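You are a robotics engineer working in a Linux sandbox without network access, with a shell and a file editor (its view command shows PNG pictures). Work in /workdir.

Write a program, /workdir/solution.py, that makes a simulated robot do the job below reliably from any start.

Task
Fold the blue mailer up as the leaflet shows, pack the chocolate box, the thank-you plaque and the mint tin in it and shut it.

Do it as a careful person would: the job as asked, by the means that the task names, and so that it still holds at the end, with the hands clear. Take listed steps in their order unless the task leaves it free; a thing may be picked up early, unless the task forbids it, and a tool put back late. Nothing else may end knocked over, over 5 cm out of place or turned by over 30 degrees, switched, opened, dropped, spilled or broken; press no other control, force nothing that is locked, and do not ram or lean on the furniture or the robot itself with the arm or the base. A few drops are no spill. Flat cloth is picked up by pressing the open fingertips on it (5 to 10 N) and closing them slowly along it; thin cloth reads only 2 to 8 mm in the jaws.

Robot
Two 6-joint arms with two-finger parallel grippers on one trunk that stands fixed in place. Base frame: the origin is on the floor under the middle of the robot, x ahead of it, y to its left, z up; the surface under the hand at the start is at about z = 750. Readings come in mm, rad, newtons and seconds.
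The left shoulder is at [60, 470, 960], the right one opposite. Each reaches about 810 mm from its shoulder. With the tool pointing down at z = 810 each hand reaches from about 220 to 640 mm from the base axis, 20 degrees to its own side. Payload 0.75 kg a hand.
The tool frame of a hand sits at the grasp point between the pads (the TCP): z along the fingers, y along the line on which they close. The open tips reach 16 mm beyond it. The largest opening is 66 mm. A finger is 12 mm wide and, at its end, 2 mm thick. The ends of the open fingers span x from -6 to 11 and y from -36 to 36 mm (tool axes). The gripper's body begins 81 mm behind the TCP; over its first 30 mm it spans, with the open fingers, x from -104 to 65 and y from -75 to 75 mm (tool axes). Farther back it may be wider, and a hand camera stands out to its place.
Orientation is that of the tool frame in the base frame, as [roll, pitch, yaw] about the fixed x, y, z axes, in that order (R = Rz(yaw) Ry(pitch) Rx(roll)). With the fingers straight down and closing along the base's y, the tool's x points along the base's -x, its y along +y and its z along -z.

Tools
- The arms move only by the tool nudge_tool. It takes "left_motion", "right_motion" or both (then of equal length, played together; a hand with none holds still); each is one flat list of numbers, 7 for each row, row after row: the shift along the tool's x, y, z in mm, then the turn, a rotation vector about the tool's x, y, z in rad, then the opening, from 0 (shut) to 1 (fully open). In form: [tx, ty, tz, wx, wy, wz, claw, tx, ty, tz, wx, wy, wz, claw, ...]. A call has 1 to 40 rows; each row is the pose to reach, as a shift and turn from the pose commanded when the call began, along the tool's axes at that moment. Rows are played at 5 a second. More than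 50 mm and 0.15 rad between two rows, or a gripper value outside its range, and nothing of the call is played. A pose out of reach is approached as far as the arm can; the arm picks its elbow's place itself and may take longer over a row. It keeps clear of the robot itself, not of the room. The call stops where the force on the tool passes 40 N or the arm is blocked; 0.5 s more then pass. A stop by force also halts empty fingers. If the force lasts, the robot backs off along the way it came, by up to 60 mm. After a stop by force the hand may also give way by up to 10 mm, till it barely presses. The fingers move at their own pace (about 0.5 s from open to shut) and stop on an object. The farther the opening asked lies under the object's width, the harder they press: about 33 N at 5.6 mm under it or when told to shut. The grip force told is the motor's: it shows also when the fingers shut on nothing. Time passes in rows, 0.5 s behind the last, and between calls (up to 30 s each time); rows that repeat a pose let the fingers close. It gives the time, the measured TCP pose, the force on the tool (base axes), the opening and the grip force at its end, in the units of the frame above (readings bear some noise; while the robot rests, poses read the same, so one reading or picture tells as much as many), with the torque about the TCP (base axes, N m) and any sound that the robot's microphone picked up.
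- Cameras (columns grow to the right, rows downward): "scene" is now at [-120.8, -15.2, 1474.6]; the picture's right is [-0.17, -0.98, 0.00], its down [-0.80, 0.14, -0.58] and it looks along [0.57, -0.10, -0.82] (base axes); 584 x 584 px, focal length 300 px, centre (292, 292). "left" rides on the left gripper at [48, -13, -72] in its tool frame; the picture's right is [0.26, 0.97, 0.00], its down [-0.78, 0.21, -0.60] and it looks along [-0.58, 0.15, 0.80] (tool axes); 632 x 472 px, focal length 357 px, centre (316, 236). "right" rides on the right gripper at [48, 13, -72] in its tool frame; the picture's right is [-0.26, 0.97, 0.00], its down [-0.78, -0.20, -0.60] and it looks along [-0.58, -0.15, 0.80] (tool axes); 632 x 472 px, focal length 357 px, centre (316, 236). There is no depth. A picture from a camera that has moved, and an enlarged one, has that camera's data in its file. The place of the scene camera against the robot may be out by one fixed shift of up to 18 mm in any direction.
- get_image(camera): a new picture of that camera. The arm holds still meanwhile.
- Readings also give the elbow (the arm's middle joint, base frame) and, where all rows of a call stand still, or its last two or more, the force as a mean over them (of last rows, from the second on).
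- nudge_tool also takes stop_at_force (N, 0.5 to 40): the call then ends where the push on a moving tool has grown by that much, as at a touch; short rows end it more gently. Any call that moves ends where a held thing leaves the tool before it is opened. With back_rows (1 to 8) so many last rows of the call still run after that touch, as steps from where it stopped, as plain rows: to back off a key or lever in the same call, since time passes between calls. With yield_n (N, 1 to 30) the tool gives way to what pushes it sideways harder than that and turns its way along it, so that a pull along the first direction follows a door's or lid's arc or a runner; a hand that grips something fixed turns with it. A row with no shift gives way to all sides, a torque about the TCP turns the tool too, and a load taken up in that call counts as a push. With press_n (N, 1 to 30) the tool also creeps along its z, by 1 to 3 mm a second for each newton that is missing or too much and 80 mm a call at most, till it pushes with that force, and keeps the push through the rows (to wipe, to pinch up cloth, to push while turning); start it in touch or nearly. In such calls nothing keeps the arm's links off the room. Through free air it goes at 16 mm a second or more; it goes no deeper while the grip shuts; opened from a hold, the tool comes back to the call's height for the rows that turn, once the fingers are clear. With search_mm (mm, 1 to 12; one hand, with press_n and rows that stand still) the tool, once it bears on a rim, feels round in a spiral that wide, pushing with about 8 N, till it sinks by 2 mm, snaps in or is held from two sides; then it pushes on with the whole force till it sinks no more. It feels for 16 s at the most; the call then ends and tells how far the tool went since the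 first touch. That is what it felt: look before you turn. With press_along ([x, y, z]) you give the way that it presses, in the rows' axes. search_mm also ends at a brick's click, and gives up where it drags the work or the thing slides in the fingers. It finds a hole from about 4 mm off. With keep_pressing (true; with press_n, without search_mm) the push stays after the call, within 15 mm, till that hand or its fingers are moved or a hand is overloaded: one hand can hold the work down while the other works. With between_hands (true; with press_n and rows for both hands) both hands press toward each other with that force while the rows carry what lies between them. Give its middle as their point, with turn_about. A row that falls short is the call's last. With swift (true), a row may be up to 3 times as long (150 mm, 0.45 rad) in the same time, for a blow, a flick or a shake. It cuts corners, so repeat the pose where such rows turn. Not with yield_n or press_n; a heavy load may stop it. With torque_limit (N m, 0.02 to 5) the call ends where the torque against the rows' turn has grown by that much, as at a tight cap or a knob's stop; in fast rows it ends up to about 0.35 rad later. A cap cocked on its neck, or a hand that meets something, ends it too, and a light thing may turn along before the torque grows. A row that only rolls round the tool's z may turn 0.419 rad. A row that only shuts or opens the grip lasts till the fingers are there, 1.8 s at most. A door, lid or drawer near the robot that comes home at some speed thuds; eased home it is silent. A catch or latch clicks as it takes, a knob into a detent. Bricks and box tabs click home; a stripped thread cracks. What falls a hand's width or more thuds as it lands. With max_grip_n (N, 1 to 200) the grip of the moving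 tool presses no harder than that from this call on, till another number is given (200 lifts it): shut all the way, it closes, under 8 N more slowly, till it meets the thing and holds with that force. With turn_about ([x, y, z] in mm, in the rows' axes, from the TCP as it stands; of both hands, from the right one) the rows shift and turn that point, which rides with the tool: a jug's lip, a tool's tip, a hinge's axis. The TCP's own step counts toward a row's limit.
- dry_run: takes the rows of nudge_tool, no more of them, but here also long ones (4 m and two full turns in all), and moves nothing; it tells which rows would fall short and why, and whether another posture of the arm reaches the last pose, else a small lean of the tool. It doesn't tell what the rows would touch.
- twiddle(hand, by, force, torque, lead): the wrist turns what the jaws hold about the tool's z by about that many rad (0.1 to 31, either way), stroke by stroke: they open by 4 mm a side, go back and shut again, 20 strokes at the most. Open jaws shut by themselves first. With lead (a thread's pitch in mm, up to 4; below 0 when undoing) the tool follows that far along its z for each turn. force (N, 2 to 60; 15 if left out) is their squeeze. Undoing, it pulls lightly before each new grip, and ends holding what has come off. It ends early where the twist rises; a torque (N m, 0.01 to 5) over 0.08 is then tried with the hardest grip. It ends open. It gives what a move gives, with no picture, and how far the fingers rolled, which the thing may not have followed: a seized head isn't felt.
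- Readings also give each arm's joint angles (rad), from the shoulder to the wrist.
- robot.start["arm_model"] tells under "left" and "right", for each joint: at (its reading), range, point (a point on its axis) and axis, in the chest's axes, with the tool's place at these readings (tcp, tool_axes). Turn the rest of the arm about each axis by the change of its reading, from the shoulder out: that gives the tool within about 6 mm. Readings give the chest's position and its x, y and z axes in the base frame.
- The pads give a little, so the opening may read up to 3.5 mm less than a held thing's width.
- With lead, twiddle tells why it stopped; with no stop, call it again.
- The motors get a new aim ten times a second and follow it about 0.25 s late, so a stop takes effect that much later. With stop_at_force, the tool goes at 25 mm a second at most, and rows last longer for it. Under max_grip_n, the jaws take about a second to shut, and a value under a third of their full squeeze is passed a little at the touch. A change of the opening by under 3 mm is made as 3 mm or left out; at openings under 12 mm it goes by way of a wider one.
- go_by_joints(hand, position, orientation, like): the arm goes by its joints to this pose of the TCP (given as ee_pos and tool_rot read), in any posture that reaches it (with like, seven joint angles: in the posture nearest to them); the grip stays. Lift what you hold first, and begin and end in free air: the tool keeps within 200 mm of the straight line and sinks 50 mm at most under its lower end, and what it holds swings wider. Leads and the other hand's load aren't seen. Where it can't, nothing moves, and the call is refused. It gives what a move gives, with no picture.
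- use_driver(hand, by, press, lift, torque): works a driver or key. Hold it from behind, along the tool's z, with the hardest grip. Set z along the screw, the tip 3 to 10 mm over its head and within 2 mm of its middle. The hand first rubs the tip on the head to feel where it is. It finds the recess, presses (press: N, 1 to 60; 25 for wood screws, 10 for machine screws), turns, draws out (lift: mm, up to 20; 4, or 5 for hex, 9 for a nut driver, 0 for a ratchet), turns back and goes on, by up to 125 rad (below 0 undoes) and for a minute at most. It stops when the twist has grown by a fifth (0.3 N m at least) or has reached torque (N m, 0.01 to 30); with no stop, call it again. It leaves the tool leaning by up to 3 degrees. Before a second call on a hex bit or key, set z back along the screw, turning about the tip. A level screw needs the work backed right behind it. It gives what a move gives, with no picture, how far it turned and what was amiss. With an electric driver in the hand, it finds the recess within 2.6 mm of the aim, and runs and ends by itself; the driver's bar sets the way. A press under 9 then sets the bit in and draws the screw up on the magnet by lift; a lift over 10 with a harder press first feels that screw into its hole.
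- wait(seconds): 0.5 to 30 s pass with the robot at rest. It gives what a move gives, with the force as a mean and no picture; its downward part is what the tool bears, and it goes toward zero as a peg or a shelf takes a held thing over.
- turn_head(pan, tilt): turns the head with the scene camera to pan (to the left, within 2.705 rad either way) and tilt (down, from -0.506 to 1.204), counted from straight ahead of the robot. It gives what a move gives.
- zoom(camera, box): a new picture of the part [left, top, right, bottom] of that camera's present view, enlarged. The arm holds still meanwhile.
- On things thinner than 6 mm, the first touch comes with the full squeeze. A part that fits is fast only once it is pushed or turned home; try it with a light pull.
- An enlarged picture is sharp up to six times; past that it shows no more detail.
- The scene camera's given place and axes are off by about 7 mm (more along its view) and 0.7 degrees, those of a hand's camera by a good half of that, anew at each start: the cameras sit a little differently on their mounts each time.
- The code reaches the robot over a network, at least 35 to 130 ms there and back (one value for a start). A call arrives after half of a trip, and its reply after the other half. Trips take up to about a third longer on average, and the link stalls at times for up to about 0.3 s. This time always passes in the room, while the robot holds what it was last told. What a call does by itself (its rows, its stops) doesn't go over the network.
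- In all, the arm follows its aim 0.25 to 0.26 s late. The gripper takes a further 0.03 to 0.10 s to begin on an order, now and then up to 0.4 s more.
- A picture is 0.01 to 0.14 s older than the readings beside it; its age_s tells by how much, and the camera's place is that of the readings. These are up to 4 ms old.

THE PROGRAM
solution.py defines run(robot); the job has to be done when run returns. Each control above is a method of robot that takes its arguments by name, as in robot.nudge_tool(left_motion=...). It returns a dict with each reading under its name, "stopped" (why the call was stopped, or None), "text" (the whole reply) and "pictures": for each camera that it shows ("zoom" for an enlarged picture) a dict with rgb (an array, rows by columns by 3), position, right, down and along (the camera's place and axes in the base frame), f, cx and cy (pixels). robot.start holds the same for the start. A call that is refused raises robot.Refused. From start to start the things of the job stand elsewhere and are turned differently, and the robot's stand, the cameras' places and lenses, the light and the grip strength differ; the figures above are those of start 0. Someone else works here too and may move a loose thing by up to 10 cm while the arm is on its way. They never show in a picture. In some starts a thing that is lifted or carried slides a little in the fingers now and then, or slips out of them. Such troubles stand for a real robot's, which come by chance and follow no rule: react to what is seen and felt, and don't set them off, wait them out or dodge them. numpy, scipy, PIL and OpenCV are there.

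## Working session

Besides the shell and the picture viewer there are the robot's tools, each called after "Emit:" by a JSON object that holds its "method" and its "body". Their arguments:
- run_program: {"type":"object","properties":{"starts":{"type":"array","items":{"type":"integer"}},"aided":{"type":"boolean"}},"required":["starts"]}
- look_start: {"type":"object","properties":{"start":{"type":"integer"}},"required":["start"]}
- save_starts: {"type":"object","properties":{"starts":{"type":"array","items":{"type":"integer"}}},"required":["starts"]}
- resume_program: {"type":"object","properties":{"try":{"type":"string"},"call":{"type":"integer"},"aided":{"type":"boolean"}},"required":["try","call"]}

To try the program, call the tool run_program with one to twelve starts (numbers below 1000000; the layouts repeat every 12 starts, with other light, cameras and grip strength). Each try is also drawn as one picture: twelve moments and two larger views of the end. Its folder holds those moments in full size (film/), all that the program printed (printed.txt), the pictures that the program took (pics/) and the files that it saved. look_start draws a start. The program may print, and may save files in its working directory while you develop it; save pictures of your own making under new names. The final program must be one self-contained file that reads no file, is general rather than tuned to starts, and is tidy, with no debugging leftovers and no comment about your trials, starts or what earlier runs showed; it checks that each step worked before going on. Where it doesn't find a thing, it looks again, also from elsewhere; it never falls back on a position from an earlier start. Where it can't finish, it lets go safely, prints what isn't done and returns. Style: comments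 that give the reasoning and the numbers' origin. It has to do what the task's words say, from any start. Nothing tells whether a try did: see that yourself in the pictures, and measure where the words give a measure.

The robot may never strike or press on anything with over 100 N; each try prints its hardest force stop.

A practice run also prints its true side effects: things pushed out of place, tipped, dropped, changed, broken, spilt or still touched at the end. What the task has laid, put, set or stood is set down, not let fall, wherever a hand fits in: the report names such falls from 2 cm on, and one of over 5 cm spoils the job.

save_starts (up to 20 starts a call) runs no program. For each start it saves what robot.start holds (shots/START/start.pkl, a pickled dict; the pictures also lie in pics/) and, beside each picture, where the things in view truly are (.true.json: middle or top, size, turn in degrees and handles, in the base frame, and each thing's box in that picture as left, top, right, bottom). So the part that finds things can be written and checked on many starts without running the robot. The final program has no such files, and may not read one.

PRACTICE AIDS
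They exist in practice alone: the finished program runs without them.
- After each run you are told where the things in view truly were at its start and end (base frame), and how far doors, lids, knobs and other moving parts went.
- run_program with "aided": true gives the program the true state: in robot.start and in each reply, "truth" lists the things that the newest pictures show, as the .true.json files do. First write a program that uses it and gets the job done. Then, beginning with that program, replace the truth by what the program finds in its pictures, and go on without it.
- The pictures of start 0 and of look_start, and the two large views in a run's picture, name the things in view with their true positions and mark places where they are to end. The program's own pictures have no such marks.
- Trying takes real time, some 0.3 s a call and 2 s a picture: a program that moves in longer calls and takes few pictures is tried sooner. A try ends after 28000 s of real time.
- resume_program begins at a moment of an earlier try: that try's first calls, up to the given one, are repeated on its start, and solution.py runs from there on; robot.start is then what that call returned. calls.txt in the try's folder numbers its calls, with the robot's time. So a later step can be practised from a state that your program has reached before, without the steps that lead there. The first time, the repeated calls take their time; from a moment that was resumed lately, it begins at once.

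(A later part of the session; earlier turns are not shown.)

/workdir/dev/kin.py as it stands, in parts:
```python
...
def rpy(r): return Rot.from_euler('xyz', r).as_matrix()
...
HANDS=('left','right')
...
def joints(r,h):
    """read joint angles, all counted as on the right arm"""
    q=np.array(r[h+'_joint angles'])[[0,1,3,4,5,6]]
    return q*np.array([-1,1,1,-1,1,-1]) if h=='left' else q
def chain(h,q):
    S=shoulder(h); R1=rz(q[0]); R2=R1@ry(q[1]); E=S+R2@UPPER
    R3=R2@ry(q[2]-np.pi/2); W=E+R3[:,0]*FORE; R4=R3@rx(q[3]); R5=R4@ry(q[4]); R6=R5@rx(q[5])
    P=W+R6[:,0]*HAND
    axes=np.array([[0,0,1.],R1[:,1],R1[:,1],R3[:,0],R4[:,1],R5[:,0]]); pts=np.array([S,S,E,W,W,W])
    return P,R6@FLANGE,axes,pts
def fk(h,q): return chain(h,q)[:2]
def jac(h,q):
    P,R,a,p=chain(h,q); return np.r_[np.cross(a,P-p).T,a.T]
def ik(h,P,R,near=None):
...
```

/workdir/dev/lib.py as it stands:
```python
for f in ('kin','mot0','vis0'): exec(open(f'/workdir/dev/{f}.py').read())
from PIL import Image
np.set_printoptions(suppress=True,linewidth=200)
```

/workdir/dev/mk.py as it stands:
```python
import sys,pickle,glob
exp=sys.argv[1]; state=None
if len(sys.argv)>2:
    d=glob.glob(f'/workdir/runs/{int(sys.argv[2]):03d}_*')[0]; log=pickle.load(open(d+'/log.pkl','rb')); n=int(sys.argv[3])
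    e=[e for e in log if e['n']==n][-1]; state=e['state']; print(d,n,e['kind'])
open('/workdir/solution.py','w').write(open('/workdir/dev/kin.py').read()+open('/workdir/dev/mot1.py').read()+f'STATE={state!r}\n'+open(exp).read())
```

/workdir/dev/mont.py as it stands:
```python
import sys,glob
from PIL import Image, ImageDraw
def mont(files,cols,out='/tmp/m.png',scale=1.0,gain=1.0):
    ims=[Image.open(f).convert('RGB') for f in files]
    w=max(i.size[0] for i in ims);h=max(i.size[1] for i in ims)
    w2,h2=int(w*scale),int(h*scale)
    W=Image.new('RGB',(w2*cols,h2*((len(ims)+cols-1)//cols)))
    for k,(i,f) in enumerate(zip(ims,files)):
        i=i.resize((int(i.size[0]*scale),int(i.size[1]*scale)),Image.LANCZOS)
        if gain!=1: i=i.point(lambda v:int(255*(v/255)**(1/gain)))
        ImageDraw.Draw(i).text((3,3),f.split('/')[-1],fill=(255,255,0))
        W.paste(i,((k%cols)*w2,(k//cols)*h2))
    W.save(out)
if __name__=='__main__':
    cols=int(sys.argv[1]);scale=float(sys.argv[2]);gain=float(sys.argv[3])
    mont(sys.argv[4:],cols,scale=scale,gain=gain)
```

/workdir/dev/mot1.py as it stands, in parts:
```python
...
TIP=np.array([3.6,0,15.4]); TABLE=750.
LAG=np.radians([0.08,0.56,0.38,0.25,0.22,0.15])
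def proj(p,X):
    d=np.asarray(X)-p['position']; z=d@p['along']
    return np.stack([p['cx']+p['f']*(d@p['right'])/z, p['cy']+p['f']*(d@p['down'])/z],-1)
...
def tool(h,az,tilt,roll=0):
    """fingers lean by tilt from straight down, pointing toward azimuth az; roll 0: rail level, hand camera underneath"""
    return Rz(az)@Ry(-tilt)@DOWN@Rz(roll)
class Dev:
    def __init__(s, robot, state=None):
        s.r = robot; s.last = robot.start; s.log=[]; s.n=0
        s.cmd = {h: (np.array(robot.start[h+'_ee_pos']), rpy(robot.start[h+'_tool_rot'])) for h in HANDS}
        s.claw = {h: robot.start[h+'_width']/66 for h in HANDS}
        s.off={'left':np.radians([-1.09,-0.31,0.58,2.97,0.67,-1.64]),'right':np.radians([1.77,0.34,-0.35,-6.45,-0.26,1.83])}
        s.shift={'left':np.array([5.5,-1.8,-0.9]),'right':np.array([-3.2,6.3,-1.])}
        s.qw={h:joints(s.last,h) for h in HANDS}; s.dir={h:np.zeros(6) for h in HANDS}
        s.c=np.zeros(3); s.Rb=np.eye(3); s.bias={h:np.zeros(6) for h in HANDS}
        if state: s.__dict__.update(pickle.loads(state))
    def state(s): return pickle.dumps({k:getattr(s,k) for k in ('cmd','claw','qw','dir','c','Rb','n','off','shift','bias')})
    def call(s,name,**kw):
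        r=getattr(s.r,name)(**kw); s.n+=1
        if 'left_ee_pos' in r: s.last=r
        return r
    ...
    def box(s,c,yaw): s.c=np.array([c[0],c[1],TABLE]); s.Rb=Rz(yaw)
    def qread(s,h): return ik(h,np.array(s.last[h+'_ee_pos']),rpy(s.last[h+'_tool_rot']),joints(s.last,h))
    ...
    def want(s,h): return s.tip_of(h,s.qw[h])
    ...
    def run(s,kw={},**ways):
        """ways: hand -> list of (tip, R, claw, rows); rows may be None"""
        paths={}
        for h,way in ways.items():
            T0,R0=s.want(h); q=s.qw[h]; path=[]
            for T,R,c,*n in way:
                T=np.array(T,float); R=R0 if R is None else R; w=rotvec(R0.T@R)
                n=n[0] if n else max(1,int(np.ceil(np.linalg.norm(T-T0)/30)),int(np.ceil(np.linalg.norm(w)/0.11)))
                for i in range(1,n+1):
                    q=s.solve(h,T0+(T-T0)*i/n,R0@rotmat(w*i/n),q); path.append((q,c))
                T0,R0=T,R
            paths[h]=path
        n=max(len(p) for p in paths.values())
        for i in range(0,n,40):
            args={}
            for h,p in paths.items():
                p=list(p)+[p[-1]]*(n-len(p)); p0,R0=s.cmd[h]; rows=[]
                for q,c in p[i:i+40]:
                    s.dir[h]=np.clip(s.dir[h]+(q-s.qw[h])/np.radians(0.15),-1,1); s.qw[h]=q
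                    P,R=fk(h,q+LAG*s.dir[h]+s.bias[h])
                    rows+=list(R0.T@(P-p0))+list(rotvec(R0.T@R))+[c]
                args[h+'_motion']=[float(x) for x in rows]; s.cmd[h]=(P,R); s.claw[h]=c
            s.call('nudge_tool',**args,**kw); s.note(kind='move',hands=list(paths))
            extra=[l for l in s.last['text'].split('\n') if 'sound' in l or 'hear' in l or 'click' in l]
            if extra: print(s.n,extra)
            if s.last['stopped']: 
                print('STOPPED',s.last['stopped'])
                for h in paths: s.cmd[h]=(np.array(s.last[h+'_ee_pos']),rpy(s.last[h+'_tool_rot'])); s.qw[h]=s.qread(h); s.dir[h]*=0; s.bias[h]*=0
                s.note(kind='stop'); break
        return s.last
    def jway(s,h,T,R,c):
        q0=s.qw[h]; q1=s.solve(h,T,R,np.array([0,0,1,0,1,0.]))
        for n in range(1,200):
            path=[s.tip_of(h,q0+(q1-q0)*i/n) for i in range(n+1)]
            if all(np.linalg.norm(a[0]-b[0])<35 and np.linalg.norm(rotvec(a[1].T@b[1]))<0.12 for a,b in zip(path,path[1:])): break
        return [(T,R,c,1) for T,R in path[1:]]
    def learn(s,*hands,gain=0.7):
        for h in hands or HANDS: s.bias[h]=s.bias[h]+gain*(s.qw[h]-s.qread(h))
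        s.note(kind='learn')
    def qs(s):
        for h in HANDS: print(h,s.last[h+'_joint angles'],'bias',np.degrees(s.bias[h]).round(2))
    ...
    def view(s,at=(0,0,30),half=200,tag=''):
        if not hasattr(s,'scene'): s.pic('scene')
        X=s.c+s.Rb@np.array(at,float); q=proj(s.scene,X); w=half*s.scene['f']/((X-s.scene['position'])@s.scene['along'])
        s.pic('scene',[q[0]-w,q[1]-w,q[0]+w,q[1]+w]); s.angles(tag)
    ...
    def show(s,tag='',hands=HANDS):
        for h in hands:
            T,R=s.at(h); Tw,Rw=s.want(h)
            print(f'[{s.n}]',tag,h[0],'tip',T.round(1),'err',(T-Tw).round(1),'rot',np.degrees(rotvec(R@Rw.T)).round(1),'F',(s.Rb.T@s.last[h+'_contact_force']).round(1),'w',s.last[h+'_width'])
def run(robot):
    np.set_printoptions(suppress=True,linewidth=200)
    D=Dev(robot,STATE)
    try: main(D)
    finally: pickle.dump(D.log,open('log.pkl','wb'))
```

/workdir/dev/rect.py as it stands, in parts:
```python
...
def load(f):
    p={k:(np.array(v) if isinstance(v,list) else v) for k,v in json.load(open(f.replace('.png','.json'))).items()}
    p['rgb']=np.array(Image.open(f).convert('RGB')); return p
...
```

Emit:
{"method": "resume_program", "body": {"try": "runs/008_start2", "call": 5, "aided": true}}

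```text
start 2: the program ran to its end; ended at 16 s after 9 calls; force stops 0; side effects: none; picture: runs/009_start2/film.png
truly, at the start (base frame, mm): blue mailer middle [346.0, -65.0, 751.0], turned -74.0 degrees; chocolate box middle [434.0, 375.0, 758.0], turned -63.0 degrees; blue mailer inside top [350.0, -64.0, 753.0], turned -74.0 degrees; thank-you plaque middle [287.0, -351.0, 758.0], turned -83.0 degrees; mint tin middle [449.0, -361.0, 758.0], turned -79.0 degrees; blue mailer left outer wall middle [309.0, 66.0, 751.0], turned to -0.0 degrees (shut 90.0, open 0.0); blue mailer left back ear middle [402.0, 76.0, 751.0], turned to 0.0 degrees (shut 90.0, open 0.0); blue mailer right inner wall middle [405.0, -274.0, 751.0], turned to 0.0 degrees (shut 90.0, open 0.0); blue mailer left wall top middle [297.0, 105.0, 751.0], turned to 0.0 degrees (shut 90.0, open 0.0); blue mailer back wall middle [436.0, -39.0, 751.0], turned to -0.0 degrees (shut 90.0, open 0.0); blue mailer right wall top middle [394.0, -235.0, 751.0], turned to 0.0 degrees (shut 90.0, open 0.0); blue mailer left inner wall middle [286.0, 144.0, 751.0], turned to 0.0 degrees (shut 90.0, open 0.0); blue mailer left front ear middle [224.0, 25.0, 751.0], turned to -0.0 degrees (shut 90.0, open 0.0); blue mailer left lid wing middle [493.0, 96.0, 751.0], turned to 0.0 degrees (shut 90.0, open 0.0); blue mailer front wall middle [256.0, -91.0, 751.0], turned to -0.0 degrees (shut 90.0, open 0.0); blue mailer right outer wall middle [383.0, -196.0, 751.0], turned to -0.0 degrees (shut 90.0, open 0.0)
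truly, at the end (base frame, mm): blue mailer middle [381.0, -17.0, 752.0], turned -84.0 degrees; chocolate box middle [434.0, 375.0, 758.0], turned -63.0 degrees; blue mailer inside top [385.0, -17.0, 753.0], turned -84.0 degrees; thank-you plaque middle [287.0, -351.0, 758.0], turned -83.0 degrees; mint tin middle [449.0, -361.0, 758.0], turned -79.0 degrees; blue mailer left outer wall middle [367.0, 118.0, 751.0], turned to -0.0 degrees (shut 90.0, open 0.0); blue mailer right outer wall middle [396.0, -153.0, 752.0], turned to 0.0 degrees (shut 90.0, open 0.0); blue mailer left wall top middle [362.0, 158.0, 752.0], turned to 0.3 degrees (shut 90.0, open 0.0); blue mailer right wall top middle [400.0, -193.0, 752.0], turned to 0.4 degrees (shut 90.0, open 0.0); blue mailer left back ear middle [460.0, 112.0, 752.0], turned to 0.0 degrees (shut 90.0, open 0.0); blue mailer left inner wall middle [358.0, 198.0, 752.0], turned to -0.0 degrees (shut 90.0, open 0.0); blue mailer right front ear middle [302.0, -147.0, 752.0], turned to 0.0 degrees (shut 90.0, open 0.0); blue mailer right back ear middle [486.0, -127.0, 752.0], turned to 0.0 degrees (shut 90.0, open 0.0); blue mailer right inner wall middle [405.0, -233.0, 752.0], turned to -0.0 degrees (shut 90.0, open 0.0); blue mailer left front ear middle [276.0, 92.0, 752.0], turned to 0.0 degrees (shut 90.0, open 0.0); blue mailer front wall middle [288.0, -27.0, 752.0], turned to 0.0 degrees (shut 90.0, open 0.0)
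truly, parts that move: blue mailer left outer wall turns from 90 (shut) to 0 (open) degrees: -0 at the start, -0 to -0 on the way, -0 at the end; blue mailer left back ear turns from 90 (shut) to 0 (open) degrees: 0 at the start, 0 to 0 on the way, 0 at the end; blue mailer right inner wall turns from 90 (shut) to 0 (open) degrees: 0 at the start, 0 to 0 on the way, -0 at the end; blue mailer left wall top turns from 90 (shut) to 0 (open) degrees: 0 at the start, 0 to 0.3 on the way, 0.3 at the end; blue mailer back wall turns from 90 (shut) to 0 (open) degrees: -0 at the start, -0 to -0 on the way, 0 at the end; blue mailer right wall top turns from 90 (shut) to 0 (open) degrees: 0 at the start, 0 to 0.4 on the way, 0.4 at the end; blue mailer left inner wall turns from 90 (shut) to 0 (open) degrees: 0 at the start, 0 to 0 on the way, -0 at the end; blue mailer left front ear turns from 90 (shut) to 0 (open) degrees: -0 at the start, -0 to -0 on the way, 0 at the end
[6] 2 l tip [ -0.3 130.    4.1] err [-0.3  0.   2.1] rot [-0.1 -0.1 -0.4] F [-1.1  2.5  8. ] w 0.0
[6] 2 r tip [   0.3 -131.3    3.9] err [ 0.3 -1.3  1.9] rot [-0.1  0.1  0.2] F [-1.9 -1.9  8.1] w 0.0
[7] 0 l tip [ -0.1 129.9   3.9] err [-0.1 -0.1  3.9] rot [-0.2 -0.1 -0.4] F [-1.1  4.6 12.9] w 0.0
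[7] 0 r tip [   0.5 -131.5    3.8] err [ 0.5 -1.5  3.8] rot [-0.  -0.   0.2] F [-5.3 -1.3 12.6] w 0.0
[8] drag l tip [ 18.4 135.6   4.4] err [-5.6 -6.7  4.4] rot [-1.   0.1 -0.3] F [ 0.  -5.5  2.4] w 0.0
[8] drag r tip [  11.1 -123.4    4. ] err [ 5.1 -6.3  4. ] rot [-0.1 -0.4 -0.2] F [-5.5 -4.7  7.3] w 0.0
[9] drag l tip [ 43.8 147.2   4.3] err [-4.1 -6.8  4.3] rot [-1.   0.2 -0.4] F [ 0.9 -5.3  1.9] w 0.0
[9] drag r tip [  18.4 -110.2    3.8] err [ 6.2 -6.7  3.8] rot [-0.2 -0.2 -0.5] F [-4.1 -4.5 10.5] w 0.0
[10] drag l tip [ 67.4 161.7   4.3] err [-4.3 -3.5  4.3] rot [-0.5  0.3 -0.4] F [-4.7  5.3  4.8] w 0.0
[10] drag r tip [ 25.6 -95.7   3.8] err [ 7.3 -6.3  3.8] rot [-0.2 -0.4 -0.7] F [-6.9 -4.7 11.3] w 0.0
[11] drag l tip [ 87.3 167.2   4.1] err [-8.1 -8.5  4.1] rot [-0.8  0.5 -0.5] F [-7.6  7.8  9.9] w 0.0
[11] drag r tip [ 31.5 -84.7   4. ] err [  6.9 -10.2   4. ] rot [-0.3 -0.4 -0.9] F [-7.8 -7.4  9.9] w 0.0
[11] dragged l tip [ -5.5 119.6   4.1] err [ -5.5 -10.4   4.1] rot [-0.9  0.3 -0.5] F [-9.4  5.4  9.9] w 0.0
[11] dragged r tip [   9.4 -137.9    4. ] err [ 9.4 -7.9  4. ] rot [-0.1 -0.5 -0.9] F [-5.5 -9.2  9.9] w 0.0
[12]  l tip [ -0.9 131.1  34.4] err [-0.9  1.1 -5.6] rot [ 0.2  0.5 -0.2] F [-0.2  0.5 -5.5] w 0.0
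[12]  r tip [  -0.2 -132.2   37.6] err [-0.2 -2.2 -2.4] rot [-0.6  0.1  0.1] F [ 0.4  1.  -5.3] w 0.0
[14]  box [381.0, -17.0, 752.0] 6.0 tilt 0 fw=0 lbe=0 lfe=0 liw=-0 low=-0 lwt=0 rbe=0 rfe=0 riw=-0 row=0 rwt=0
```

```bash
cd /workdir; cat > /tmp/e.py <<'EOF'
def main(D):
    D.box([381,-17],6)
    RL=tool('left',-90,38,90); RR=tool('right',50,12)
    D.run(left=D.jway('left',[194,165,40],RL,0),right=[([60,-60,40],RR,0)]); D.show(); D.learn()
    D.run(left=[([194,165,15],RL,0)],right=[([60,-60,15],RR,0)]); D.show(); D.learn(); D.qs()
    D.run(left=[([194,162,-0.5],RL,0,3)],right=[([60,-60,-1],RR,0,3)]); D.show('down')
    D.run(left=[([194,148,0],RL,0,4)]); D.show('poke',['left'])
    D.view([194,120,20],110)
    def arc(a,r): a=np.radians(a); return [194,87.2+r*np.cos(a),1.5+r*np.sin(a)]
    D.run(left=[(arc(a,60),RL,0,1) for a in (4,8,12,16,20)]); D.show('20',['left'])
    D.view([194,120,20],110)
    D.run(left=[(arc(a,r),RL,0,1) for a,r in ((24,57),(28,54),(32,51),(36,48),(42,46),(50,46))]); D.show('50',['left'])
    D.view([194,120,20],110)
    D.run(left=[([194,165,40],RL,0)]); D.view([194,120,20],110)
    D.run(left=[(arc(20,46),RL,0)]+[(arc(a,46),RL,0,1) for a in range(30,91,10)]); D.view([194,120,20],110)
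    D.run(left=[([194,165,40],RL,0)]); D.view([194,120,20],110)
    D.run(left=[(arc(50,46),RL,0)]+[(arc(a,50),RL,0,1) for a in range(60,131,10)]); D.view([194,120,20],110)
    D.run(left=[([194,165,60],RL,0)]); D.view([194,120,20],110)
    D.call('wait',seconds=20); D.view([194,120,20],110)
EOF
python3 dev/mk.py /tmp/e.py 9 14
```

```text
/workdir/runs/009_start2 14 pic
```

Emit:
{"method": "resume_program", "body": {"try": "runs/009_start2", "call": 14, "aided": true}}

```text
start 2: the program crashed; ended at 28 s after 6 calls; force stops 0; side effects: gift box is still touched; gift box left dust is still touched; picture: runs/010_start2/film.png
truly, at the start (base frame, mm): blue mailer middle [346.0, -65.0, 751.0], turned -74.0 degrees; chocolate box middle [434.0, 375.0, 758.0], turned -63.0 degrees; blue mailer inside top [350.0, -64.0, 753.0], turned -74.0 degrees; thank-you plaque middle [287.0, -351.0, 758.0], turned -83.0 degrees; mint tin middle [449.0, -361.0, 758.0], turned -79.0 degrees; blue mailer left outer wall middle [309.0, 66.0, 751.0], turned to -0.0 degrees (shut 90.0, open 0.0); blue mailer left back ear middle [402.0, 76.0, 751.0], turned to 0.0 degrees (shut 90.0, open 0.0); blue mailer right inner wall middle [405.0, -274.0, 751.0], turned to 0.0 degrees (shut 90.0, open 0.0); blue mailer left wall top middle [297.0, 105.0, 751.0], turned to 0.0 degrees (shut 90.0, open 0.0); blue mailer back wall middle [436.0, -39.0, 751.0], turned to -0.0 degrees (shut 90.0, open 0.0); blue mailer right wall top middle [394.0, -235.0, 751.0], turned to 0.0 degrees (shut 90.0, open 0.0); blue mailer left inner wall middle [286.0, 144.0, 751.0], turned to 0.0 degrees (shut 90.0, open 0.0); blue mailer left front ear middle [224.0, 25.0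, 751.0], turned to -0.0 degrees (shut 90.0, open 0.0); blue mailer left lid wing middle [493.0, 96.0, 751.0], turned to 0.0 degrees (shut 90.0, open 0.0); blue mailer front wall middle [256.0, -91.0, 751.0], turned to -0.0 degrees (shut 90.0, open 0.0); blue mailer right outer wall middle [383.0, -196.0, 751.0], turned to -0.0 degrees (shut 90.0, open 0.0)
truly, at the end (base frame, mm): blue mailer middle [383.0, -16.0, 752.0], turned -84.0 degrees; chocolate box middle [434.0, 375.0, 758.0], turned -63.0 degrees; blue mailer inside top [387.0, -15.0, 753.0], turned -84.0 degrees; thank-you plaque middle [287.0, -351.0, 758.0], turned -83.0 degrees; mint tin middle [449.0, -361.0, 758.0], turned -79.0 degrees; blue mailer left lid wing middle [555.0, 119.0, 752.0], turned to 0.0 degrees (shut 90.0, open 0.0); blue mailer right back ear middle [488.0, -125.0, 752.0], turned to 0.0 degrees (shut 90.0, open 0.0); blue mailer back wall middle [477.0, -5.0, 751.0], turned to 0.0 degrees (shut 90.0, open 0.0); blue mailer right outer wall middle [398.0, -151.0, 752.0], turned to 0.0 degrees (shut 90.0, open 0.0); blue mailer left back ear middle [462.0, 114.0, 752.0], turned to 0.0 degrees (shut 90.0, open 0.0); blue mailer right wall top middle [402.0, -191.0, 752.0], turned to 0.4 degrees (shut 90.0, open 0.0); blue mailer right lid wing middle [580.0, -110.0, 752.0], turned to 0.0 degrees (shut 90.0, open 0.0); blue mailer lid middle [568.0, 5.0, 752.0], turned to -0.0 degrees (shut 90.0, open 0.0); blue mailer right front ear middle [304.0, -145.0, 752.0], turned to 0.0 degrees (shut 90.0, open 0.0); blue mailer front wall middle [290.0, -26.0, 752.0], turned to 0.0 degrees (shut 90.0, open 0.0); blue mailer right inner wall middle [407.0, -231.0, 752.0], turned to -0.0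 degrees (shut 90.0, open 0.0)
truly, parts that move: blue mailer left outer wall turns from 90 (shut) to 0 (open) degrees: -0 at the start, -0 to -0 on the way, -0 at the end; blue mailer left back ear turns from 90 (shut) to 0 (open) degrees: 0 at the start, 0 to 0 on the way, 0 at the end; blue mailer right inner wall turns from 90 (shut) to 0 (open) degrees: 0 at the start, 0 to 0 on the way, -0 at the end; blue mailer left wall top turns from 90 (shut) to 0 (open) degrees: 0 at the start, 0 to 0.3 on the way, 0.3 at the end; blue mailer back wall turns from 90 (shut) to 0 (open) degrees: -0 at the start, -0 to -0 on the way, 0 at the end; blue mailer right wall top turns from 90 (shut) to 0 (open) degrees: 0 at the start, 0 to 0.4 on the way, 0.4 at the end; blue mailer left inner wall turns from 90 (shut) to 0 (open) degrees: 0 at the start, 0 to 0 on the way, -0 at the end; blue mailer left front ear turns from 90 (shut) to 0 (open) degrees: -0 at the start, -0 to -0 on the way, 0 at the end
[15]  l tip [191.3 160.9  37.4] err [-2.7 -4.1 -2.6] rot [-0.5  0.5 -0.4] F [-10.4   5.    2.4] w 0.0
[15]  r tip [ 60.1 -60.1  39.2] err [ 0.1 -0.1 -0.8] rot [-0.3  0.6 -0.1] F [-5.8 -4.7 -0.4] w 0.0
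[16]  l tip [195.6 162.1  17.5] err [ 1.6 -2.9  2.5] rot [-0.3 -0.2  0.1] F [-3.2  1.5  2.9] w 0.0
[16]  r tip [ 59.  -60.7  15.9] err [-1.  -0.7  0.9] rot [ 0.1 -0.   0.1] F [0.7 0.2 2.8] w 0.0
left [0.328, 0.846, 0.0, 1.356, 0.925, 0.801, 2.979] bias [ 0.33 -0.24  0.4   0.48 -0.25  0.03]
right [0.744, 0.777, 0.0, 1.328, 0.171, 0.836, -0.272] bias [-0.03 -0.3   0.28  0.48 -0.55 -0.48]
[17] down l tip [193.1 162.4   0.9] err [-0.9  0.4  1.4] rot [-0.4  0.2 -0.1] F [-8.4  4.6  7. ] w 0.0
[17] down r tip [ 60.4 -60.    3.7] err [0.4 0.  4.7] rot [ 0.3 -0.4  0.1] F [-7.2 -6.  12.4] w 0.0
[18] poke l tip [198.5 155.9   0.9] err [4.5 7.9 0.9] rot [-0.1 -0.   0.8] F [-9.6  5.3  4.7] w 0.0
[20]  box [383.0, -16.0, 752.0] 6.0 tilt 0 bw=0 fw=0 lbe=0 lwing=0 lid=-0 rbe=0 rfe=0 riw=-0 row=0 rwt=0 tf=-0
Traceback (most recent call last):
  File "solution.py", line 157, in run
    try: main(D)
         ~~~~^^^
  File "solution.py", line 169, in main
    D.run(left=[(arc(a,60),RL,0,1) for a in (4,8,12,16,20)]); D.show('20',['left'])
    ~~~~~^^^^^^^^^^^^^^^^^^^^^^^^^^^^^^^^^^^^^^^^^^^^^^^^^^^
  File "solution.py", line 103, in run
    q=s.solve(h,T0+(T-T0)*i/n,R0@rotmat(w*i/n),q); path.append((q,c))
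  File "solution.py", line 87, in solve
    if q is None or not within(q-s.off[h],0.02): raise RuntimeError(f'{h} cannot reach {np.round(T)} {q}')
                                                 ^^^^^^^^^^^^^^^^^^^^^^^^^^^^^^^^^^^^^^^^^^^^^^^^^^^^^^^^^
RuntimeError: left cannot reach [194. 145.  18.] [-0.37899117  0.86098037  1.319983   -0.84694866  0.81455626 -3.06945546]
```

```bash
cd /workdir; sed -i "s/tool('left',-90,38,90)/tool('left',-90,38,-90)/; s/\[194,162,-0.5\]/[194,160,0.3]/; s/\[194,148,0\]/[194,146,0.3]/" /tmp/e.py; python3 dev/mk.py /tmp/e.py 9 14
```

```text
/workdir/runs/009_start2 14 pic
```

Emit:
{"method": "resume_program", "body": {"try": "runs/009_start2", "call": 14, "aided": true}}

```text
start 2: the program ran to its end; ended at 56 s after 22 calls; force stops 0; side effects: gift box is still touched; gift box back is still touched; picture: runs/011_start2/film.png
truly, at the start (base frame, mm): blue mailer middle [346.0, -65.0, 751.0], turned -74.0 degrees; chocolate box middle [434.0, 375.0, 758.0], turned -63.0 degrees; blue mailer inside top [350.0, -64.0, 753.0], turned -74.0 degrees; thank-you plaque middle [287.0, -351.0, 758.0], turned -83.0 degrees; mint tin middle [449.0, -361.0, 758.0], turned -79.0 degrees; blue mailer left outer wall middle [309.0, 66.0, 751.0], turned to -0.0 degrees (shut 90.0, open 0.0); blue mailer left back ear middle [402.0, 76.0, 751.0], turned to 0.0 degrees (shut 90.0, open 0.0); blue mailer right inner wall middle [405.0, -274.0, 751.0], turned to 0.0 degrees (shut 90.0, open 0.0); blue mailer left wall top middle [297.0, 105.0, 751.0], turned to 0.0 degrees (shut 90.0, open 0.0); blue mailer back wall middle [436.0, -39.0, 751.0], turned to -0.0 degrees (shut 90.0, open 0.0); blue mailer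 right wall top middle [394.0, -235.0, 751.0], turned to 0.0 degrees (shut 90.0, open 0.0); blue mailer left inner wall middle [286.0, 144.0, 751.0], turned to 0.0 degrees (shut 90.0, open 0.0); blue mailer left front ear middle [224.0, 25.0, 751.0], turned to -0.0 degrees (shut 90.0, open 0.0); blue mailer left lid wing middle [493.0, 96.0, 751.0], turned to 0.0 degrees (shut 90.0, open 0.0); blue mailer front wall middle [256.0, -91.0, 751.0], turned to -0.0 degrees (shut 90.0, open 0.0); blue mailer right outer wall middle [383.0, -196.0, 751.0], turned to -0.0 degrees (shut 90.0, open 0.0)
truly, at the end (base frame, mm): blue mailer middle [383.0, -16.0, 752.0], turned -84.0 degrees; chocolate box middle [434.0, 375.0, 758.0], turned -63.0 degrees; blue mailer inside top [387.0, -15.0, 753.0], turned -84.0 degrees; thank-you plaque middle [287.0, -351.0, 758.0], turned -83.0 degrees; mint tin middle [449.0, -361.0, 758.0], turned -79.0 degrees; blue mailer right back ear middle [488.0, -125.0, 752.0], turned to 0.0 degrees (shut 90.0, open 0.0); blue mailer back wall middle [477.0, -5.0, 751.0], turned to 0.0 degrees (shut 90.0, open 0.0); blue mailer left lid wing middle [555.0, 119.0, 752.0], turned to -0.0 degrees (shut 90.0, open 0.0); blue mailer right outer wall middle [398.0, -151.0, 752.0], turned to 0.0 degrees (shut 90.0, open 0.0); blue mailer right wall top middle [403.0, -191.0, 752.0], turned to 0.4 degrees (shut 90.0, open 0.0); blue mailer left back ear middle [462.0, 114.0, 752.0], turned to 0.1 degrees (shut 90.0, open 0.0); blue mailer right lid wing middle [580.0, -109.0, 752.0], turned to 0.0 degrees (shut 90.0, open 0.0); blue mailer lid middle [568.0, 5.0, 752.0], turned to -0.0 degrees (shut 90.0, open 0.0); blue mailer right front ear middle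 [304.0, -145.0, 752.0], turned to 0.0 degrees (shut 90.0, open 0.0); blue mailer front wall middle [290.0, -26.0, 752.0], turned to 0.0 degrees (shut 90.0, open 0.0); blue mailer right inner wall middle [407.0, -231.0, 752.0], turned to -0.0 degrees (shut 90.0, open 0.0)
truly, parts that move: blue mailer left outer wall turns from 90 (shut) to 0 (open) degrees: -0 at the start, -0 to -0 on the way, -0 at the end; blue mailer left back ear turns from 90 (shut) to 0 (open) degrees: 0 at the start, 0 to 0.1 on the way, 0.1 at the end; blue mailer right inner wall turns from 90 (shut) to 0 (open) degrees: 0 at the start, 0 to 0 on the way, -0 at the end; blue mailer left wall top turns from 90 (shut) to 0 (open) degrees: 0 at the start, 0 to 0.3 on the way, 0.2 at the end; blue mailer back wall turns from 90 (shut) to 0 (open) degrees: -0 at the start, -0 to -0 on the way, 0 at the end; blue mailer right wall top turns from 90 (shut) to 0 (open) degrees: 0 at the start, 0 to 0.4 on the way, 0.4 at the end; blue mailer left inner wall turns from 90 (shut) to 0 (open) degrees: 0 at the start, 0 to 0 on the way, -0 at the end; blue mailer left front ear turns from 90 (shut) to 0 (open) degrees: -0 at the start, -0 to -0 on the way, 0 at the end
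[15]  l tip [190.9 159.6  39.3] err [-3.1 -5.4 -0.7] rot [-0.4  0.2 -0.8] F [-11.2   4.9   3.1] w 0.0
[15]  r tip [ 59.7 -60.2  39.2] err [-0.3 -0.2 -0.8] rot [-0.3  0.6 -0.1] F [-8.1 -6.3 -0.3] w 0.0
[16]  l tip [196.1 161.3  18.8] err [ 2.1 -3.7  3.8] rot [-0.5 -0.6 -0.2] F [-5.3  1.7  4.6] w 0.0
[16]  r tip [ 59.3 -59.9  16.1] err [-0.7  0.1  1.1] rot [0.  0.2 0.4] F [0.6 0.3 2.9] w 0.0
left [0.321, 0.864, 0.0, 1.316, 0.911, 0.82, -0.15] bias [ 0.46 -0.07  0.52  0.43 -0.31 -0.3 ]
right [0.744, 0.78, 0.0, 1.319, 0.173, 0.845, -0.278] bias [-0.04 -0.38  0.51  0.38 -0.82 -0.26]
[17] down l tip [194.  161.3   0.9] err [0.  1.3 0.6] rot [-0.   0.1  0.1] F [-11.4   5.8   9.1] w 0.0
[17] down r tip [ 61.6 -59.3   3.7] err [1.6 0.7 4.7] rot [ 0.5 -0.6  0.1] F [-2.6 -2.3 10.6] w 0.0
[18] poke l tip [198.7 156.3   0.9] err [ 4.7 10.3  0.6] rot [-0.1  0.5  1.5] F [-13.    7.4   7.8] w 0.0
[20]  box [382.0, -16.0, 752.0] 6.0 tilt 0 bw=0 fw=0 lbe=0 lwing=0 lid=-0 rbe=0 rfe=0 riw=-0 row=0 rwt=0 tf=-0
[21] 20 l tip [190.6 149.1  11. ] err [ -3.4   5.5 -11.1] rot [0.7 1.5 0.4] F [ 0.7 -0.1 -5.7] w 0.0
[22]  box [383.0, -16.0, 752.0] 6.0 tilt 0 bw=0 fw=0 lbe=0 lwing=-0 lid=-0 rbe=0 rfe=0 riw=-0 row=0 rwt=0 tf=-0
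[23] 50 l tip [193.5 121.8  31.5] err [-0.5  5.  -5.2] rot [0.6 0.9 0.7] F [-9.9  6.   1.5] w 0.0
[24]  box [383.0, -16.0, 752.0] 6.0 tilt 0 bw=0 fw=0 lbe=0 lwing=-0 lid=-0 rbe=0 rfe=0 riw=-0 row=0 rwt=0 tf=0
[26]  box [383.0, -16.0, 752.0] 6.0 tilt 0 bw=0 fw=0 lbe=0 lwing=-0 lid=-0 rbe=0 rfe=0 riw=-0 row=0 rwt=0 tf=0
[28]  box [383.0, -16.0, 752.0] 6.0 tilt 0 bw=0 fw=0 lbe=0 lwing=-0 lid=-0 rbe=0 rfe=0 riw=-0 row=0 rwt=0 tf=0
[30]  box [383.0, -16.0, 752.0] 6.0 tilt 0 bw=0 fw=0 lbe=0 lwing=-0 lwt=0 lid=-0 rbe=0 rfe=0 riw=-0 row=0 rwt=0
[32]  box [383.0, -16.0, 752.0] 6.0 tilt 0 bw=0 fw=0 lbe=0 lwing=-0 lid=-0 rbe=0 rfe=0 riw=-0 row=0 rwt=0 tf=0
[34]  box [383.0, -16.0, 752.0] 6.0 tilt 0 bw=0 fw=0 lbe=0 lwing=-0 lid=-0 rbe=0 rfe=0 riw=-0 row=0 rwt=0 tf=0
[36]  box [383.0, -16.0, 752.0] 6.0 tilt 0 bw=0 fw=0 lbe=0 lwing=-0 lwt=0 lid=-0 rbe=0 rfe=0 riw=-0 row=0 rwt=0
```

```bash
cd /workdir; python3 dev/mont.py 4 0.7 1.5 runs/011_start2/pics/*zoom.png
```

```text
(no output)
```

View /tmp/m.png

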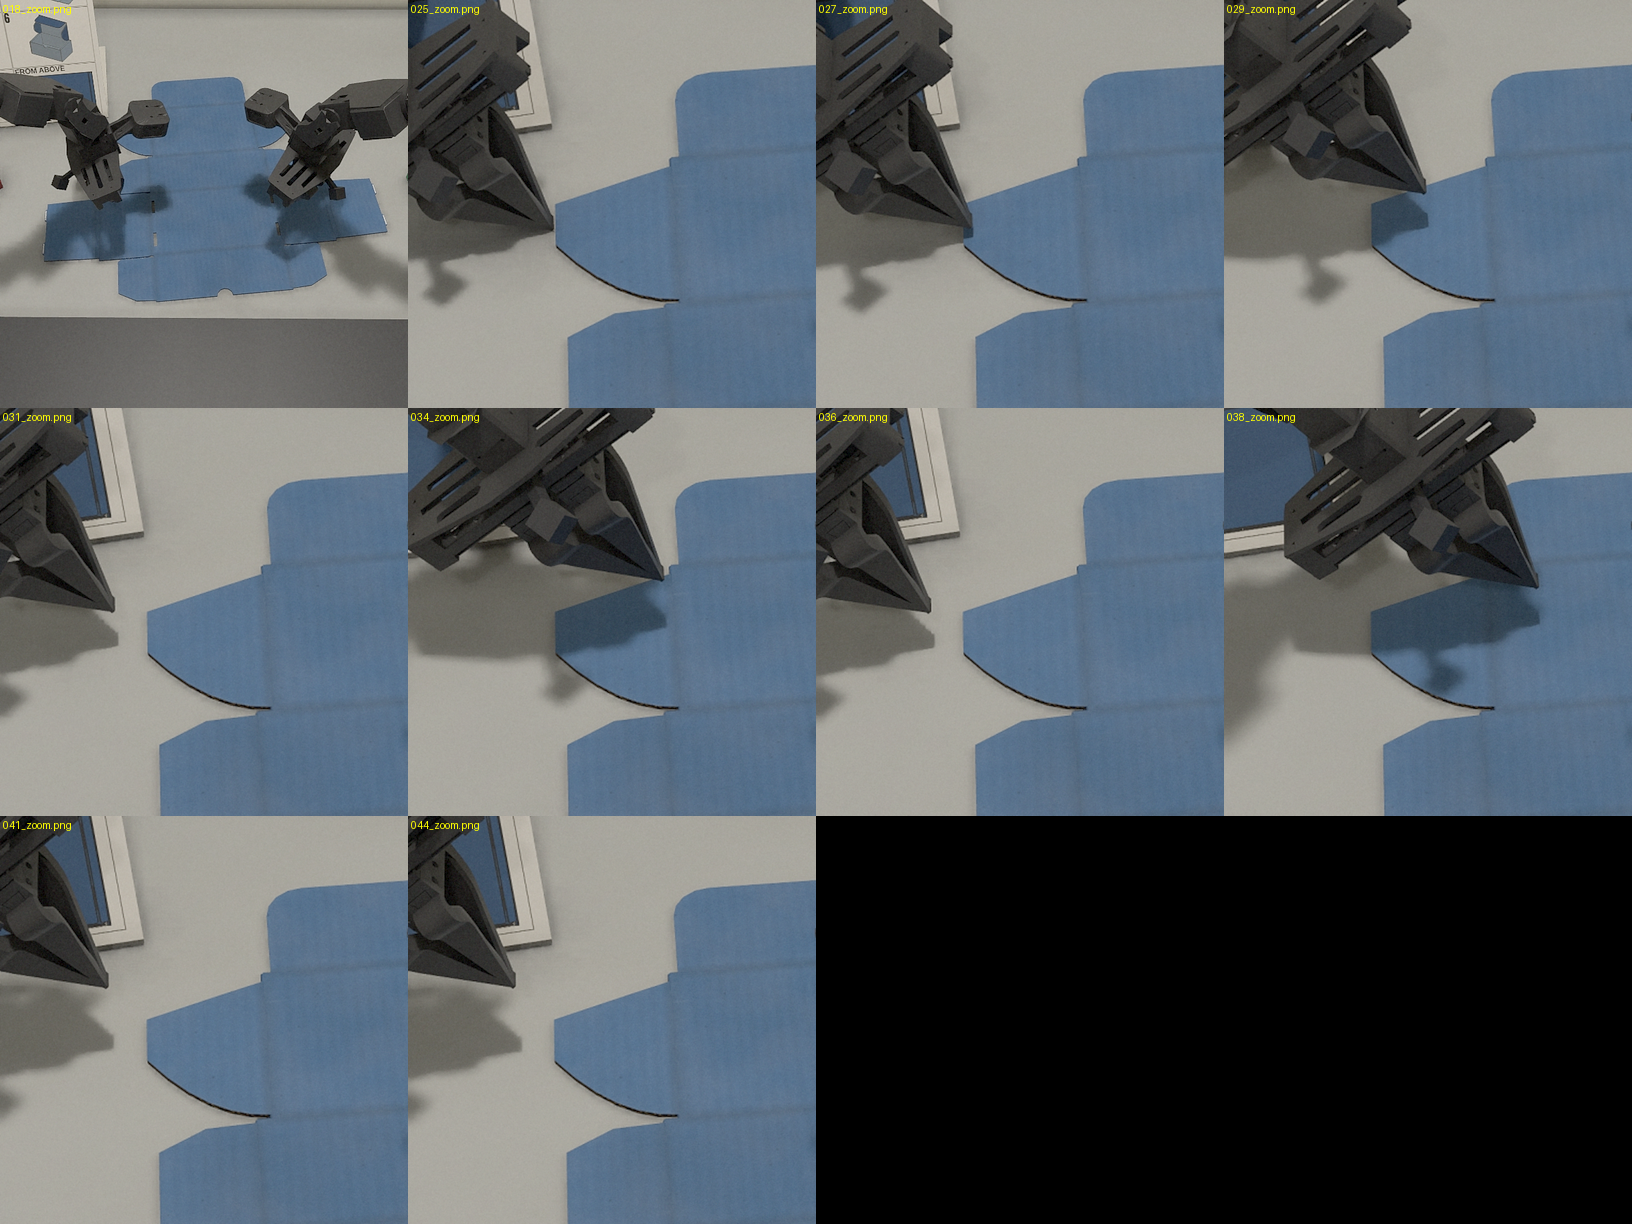

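```bash
cd /workdir; cat > dev/jerr.py <<'EOF'
import sys,glob
exec(open('/workdir/dev/lib.py').read())
for a in sys.argv[2:]:
  log=pickle.load(open(glob.glob(f'/workdir/runs/{int(a):03d}_*')[0]+'/log.pkl','rb'))
  for e in log:
    if e['kind']!='move': continue
    st=pickle.loads(e['state']); r=e['r']
    for h in e['hands']:
        if h[0] not in sys.argv[1]: continue
        q=ik(h,np.array(r[h+'_ee_pos']),rpy(r[h+'_tool_rot']),joints(r,h)); qc=ik(h,*st['cmd'][h],q)
        tau=jac(h,q).T@np.r_[np.array(r[h+'_contact_force'])/1000,r[h+'_torque']]
        print(e['n'],h[0],'q-qw',np.degrees(q-st['qw'][h]).round(1),'q-qc',np.degrees(q-qc).round(1),'dir',st['dir'][h].round(0).astype(int),'tau',tau.round(1))
EOF
python3 dev/jerr.py l 8 9 11
```

```text
2 l q-qw [ 0.1  0.1  0.3 -0.  -0.3 -0.1] q-qc [ 0.1  0.7 -0.1  0.2 -0.1 -0.3] dir [-1 -1  1 -1 -1  1] tau [-0.2 -0.  -3.1  0.  -1.9  0.1]
3 l q-qw [-0.1 -0.4 -0.1  0.2  0.3 -0.1] q-qc [ 0.  -0.9 -0.2  0.   0.3 -0.1] dir [-1  1  1  1 -1 -1] tau [-0.6 -1.9 -2.  -0.2 -0.6 -0.1]
4 l q-qw [-0.1 -0.1  0.1  0.1 -0.3  0.1] q-qc [ 0.  -0.8 -0.1  0.  -0.1  0.1] dir [-1  1  1  1 -1 -1] tau [-0.1 -1.6 -1.3  0.  -0.2  0. ]
5 l q-qw [-0.  -0.1  0.2 -0.1 -0.2  0.5] q-qc [ 0.  -0.9 -0.  -0.3  0.   0.5] dir [-1  1  1  1 -1 -1] tau [-0.4 -1.9 -1.1 -0.  -0.1  0. ]
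6 l q-qw [ 0.  -1.   0.1 -0.2  0.4  0.6] q-qc [ 0.1 -1.8 -0.1 -0.3  0.6  0.6] dir [-1  1  1  1 -1 -1] tau [ 0.  -7.3 -0.3 -0.   1.6  0. ]
7 l q-qw [ 0.1 -1.8  0.1 -0.1  1.   0.3] q-qc [ 0.1 -2.5 -0.  -0.3  1.2  0.2] dir [-1  1  1  1 -1 -1] tau [ 0.1 -9.1  0.2 -0.   2.6 -0. ]
8 l q-qw [-15.1  -1.5  -0.6  10.5  -0.7 -38.1] q-qc [-15.2  -2.3  -0.   10.9  -0.9 -38.4] dir [ 1  1 -1 -1  1  1] tau [ 0.  -0.3  1.   0.   0.5  0. ]
9 l q-qw [ 0.1  0.4  0.2 -0.2  0.3  0.2] q-qc [0.  0.9 0.6 0.  0.1 0. ] dir [ 1 -1 -1 -1  1  1] tau [-0.4  2.8  1.7  0.1  0.2  0. ]
6 l q-qw [-0.  -0.3  0.1 -0.1  0.1  0.5] q-qc [ 0.  -1.1 -0.1 -0.2  0.3  0.4] dir [-1  1  1  1 -1 -1] tau [-0.2 -3.  -0.7  0.   0.5  0.1]
7 l q-qw [-0.  -0.6  0.2 -0.1  0.1  0.5] q-qc [ 0.1 -1.3  0.  -0.2  0.3  0.5] dir [-1  1  1  1 -1 -1] tau [ 0.1 -5.  -1.1  0.   0.7 -0. ]
8 l q-qw [-0.8 -0.3 -0.4 -0.5 -0.2 -0.1] q-qc [-0.9  0.1 -0.6 -0.1  0.  -0.4] dir [ 1 -1  1 -1 -1  1] tau [-0.9 -2.1 -2.6 -0.2 -1.   0. ]
9 l q-qw [-0.5 -0.2 -0.5 -1.1 -0.1  0.7] q-qc [-0.6  0.1 -0.7 -0.7  0.   0.3] dir [ 1 -1  1 -1 -1  1] tau [-0.5 -2.1 -2.8 -0.2 -1.2 -0. ]
10 l q-qw [-0.4 -0.5 -0.  -0.8  0.2  0.5] q-qc [-0.5 -0.5  0.2 -0.4 -0.   0.2] dir [ 1  0  0 -1  1  1] tau [-1.  -1.3  1.3 -0.2  0.9 -0. ]
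11 l q-qw [-1.  -0.2 -0.5 -1.2  0.3  0.4] q-qc [-1.1 -1.   0.  -0.8  0.1  0. ] dir [ 1  1 -1 -1  1  1] tau [-1.5 -2.9  1.6 -0.2  1.6 -0. ]
12 l q-qw [ 0.2  0.7 -0.  -0.5 -0.1  0.7] q-qc [ 0.1  1.1  0.5 -0.6 -0.3  0.7] dir [ 1 -1 -1  1  1 -1] tau [ 0.1  2.5  1.5  0.1  0.1 -0. ]
15 l q-qw [-0.5  0.4 -0.5 -0.5  0.5  0.4] q-qc [-0.5 -0.3  0.1 -0.1  0.3  0.4] dir [ 1  1 -1 -1  1 -1] tau [-1.4 -0.1  2.6  0.7  1.8  0.1]
16 l q-qw [-0.2 -0.  -0.5 -0.4 -0.   0.3] q-qc [-0.6 -0.5 -0.3 -0.3  0.5  0.2] dir [ 1  1 -1 -1 -1  1] tau [-1.1 -1.7  0.3  0.2  1.   0.2]
17 l q-qw [ 0.1 -0.1  0.2 -0.1  0.1  0.1] q-qc [-0.2 -0.6  0.  -0.3  0.6  0.2] dir [-1  1 -1 -1 -1  1] tau [-1.1 -2.9  1.4  0.3  2.   0.2]
18 l q-qw [ 1.2 -0.4  0.9 -0.5 -0.  -0. ] q-qc [ 0.8 -0.9  0.7 -1.1  0.5  0.4] dir [-1  1 -1  1 -1 -1] tau [-0.8 -1.9  2.3  0.4  2.1  0. ]
21 l q-qw [ 0.3  0.9  0.4  0.2  0.2 -0.4] q-qc [-0.   1.5  0.2 -0.5  0.3  0. ] dir [-1 -1 -1  1  1 -1] tau [ 0.2  3.1  1.5  0.5 -0.2 -0. ]
23 l q-qw [ 0.3  0.2  0.5  0.4  0.  -0.7] q-qc [-0.  -0.1  0.3 -0.3  0.1 -0.3] dir [-1  1 -1  1  1 -1] tau [-0.8  0.8  2.8  0.5  1.8 -0. ]
25 l q-qw [ 0.4  1.1 -0.  -0.3  0.2 -0.4] q-qc [-0.1  1.8 -0.9 -0.5  0.3 -0.3] dir [ 1 -1  1 -1  1  1] tau [ 1.2  1.6 -2.2 -0.2 -2.4  0. ]
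27 l q-qw [ 0.4  0.2  0.2  0.4  0.1 -0.6] q-qc [ 0.  -0.2  0.1 -0.3  0.2 -0.1] dir [-1  1 -1  1  1 -1] tau [-1.6  0.9  3.1  0.4  2.2 -0. ]
29 l q-qw [ 0.4  0.9  0.4 -0.7 -0.1 -0.2] q-qc [-0.2  1.6 -0.5 -0.9  0.5 -0. ] dir [ 1 -1  1 -1 -1  1] tau [ 1.6  0.9 -2.4 -0.3 -2.1 -0. ]
31 l q-qw [ 0.5  0.2  0.7  0.1 -0.2 -0.3] q-qc [ 0.1 -0.3  0.5 -0.6 -0.1  0.1] dir [-1  1 -1  1  1 -1] tau [-2.   1.3  3.3  0.3  2.5 -0.1]
33 l q-qw [ 0.5  0.9  0.  -0.4  0.1 -0.2] q-qc [-0.   1.6 -0.9 -0.6  0.2 -0.1] dir [ 1 -1  1 -1  1  1] tau [ 1.8  1.  -2.3 -0.1 -2.4  0.1]
```

```bash
cd /workdir; python3 - <<'EOF'
s=open('dev/mot1.py').read()
s=s.replace("def proj(p,X):","KP=np.array([50,265,227,14,45,10.4])\ndef proj(p,X):",1)
s=s.replace("s.bias={h:np.zeros(6) for h in HANDS}","s.bias={h:np.zeros(6) for h in HANDS}; s.F={h:np.zeros(3) for h in HANDS}")
s=s.replace("'shift','bias')","'shift','bias','F')")
s=s.replace("T0,R0=s.want(h); q=s.qw[h]; path=[]","T0,R0=s.want(h); q=s.qw[h]; path=[]; F0=s.F[h]")
s=s.replace("""                n=n[0] if n else max(""","""                F=np.array(n[1],float) if len(n)>1 else np.zeros(3)
                n=n[0] if n and n[0] else max(""")
s=s.replace("path.append((q,c))","path.append((q,c,F0+(F-F0)*i/n))")
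s=s.replace("T0,R0=T,R\n","T0,R0,F0=T,R,F\n")
s=s.replace("for q,c in p[i:i+40]:","for q,c,F in p[i:i+40]:")
s=s.replace("P,R=fk(h,q+LAG*s.dir[h]+s.bias[h])","""P,R,ax,pt=chain(h,q); s.F[h]=F
                    P,R=fk(h,q+LAG*s.dir[h]+s.bias[h]+np.cross(ax,P+R@TIP-pt)@(s.Rb@F)/1000/KP)""")
s=s.replace("s.bias[h]*=0","s.bias[h]*=0; s.F[h]=np.zeros(3)")
s=s.replace("def learn(s,*hands,gain=0.7):\n        for h in hands or HANDS: s.bias[h]=s.bias[h]+gain*(s.qw[h]-s.qread(h))","def learn(s,*hands,gain=0.5):\n        for h in hands or HANDS: s.bias[h]=s.bias[h]+gain*np.array([.5,1,1,1,1,1])*(s.qw[h]-s.qread(h))")
open('dev/mot1.py','w').write(s)
EOF
cat > /tmp/e.py <<'EOF'
def main(D):
    D.box([381,-17],6)
    RL=tool('left',-80,38,-90); RR=tool('right',50,12)
    U=88
    D.run(left=D.jway('left',[U,160,40],RL,0),right=[([0,-60,40],RR,0)]); D.show(); D.learn()
    D.run(left=[([U,160,15],RL,0)],right=[([0,-60,15],RR,0)]); D.show(); D.learn(); D.qs()
    D.run(left=[([U,156,1],RL,0,3,[0,0,-1])],right=[([0,-60,4],RR,0,3,[0,0,-8])]); D.show('down')
    D.run(left=[([U,147,1],RL,0,4,[0,-4,-0.5])]); D.show('poke',['left'])
    V=([U,120,20],90)
    D.view(*V)
    def arc(a,r,Fr=0,Ft=0,n=1):
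        a=np.radians(a); e=np.array([0,np.cos(a),np.sin(a)]); t=np.array([0,-np.sin(a),np.cos(a)])
        return (np.array([U,94.9,1.4])+r*e,RL,0,n,-Fr*e+Ft*t)
    D.run(left=[arc(a,52,4,1) for a in (4,8,12,16,20)]); D.show('20',['left'])
    D.view(*V)
    D.run(left=[arc(a,52,4,1) for a in (26,32,38,44,50)]); D.show('50',['left'])
    D.view(*V)
    back=[([U,160,40],RL,0)]
    D.run(left=back); D.view(*V)
    D.run(left=[arc(10,40,n=3)]+[arc(a,40,0,1) for a in range(20,91,10)]); D.view(*V)
    D.run(left=back); D.view(*V)
    D.run(left=[arc(40,40,n=3)]+[arc(a,40,0,1) for a in range(50,141,10)]); D.view(*V)
    D.run(left=back); D.view(*V)
    D.call('wait',seconds=20); D.view(*V)
EOF
python3 dev/mk.py /tmp/e.py 9 14
```

```text
/workdir/runs/009_start2 14 pic
```

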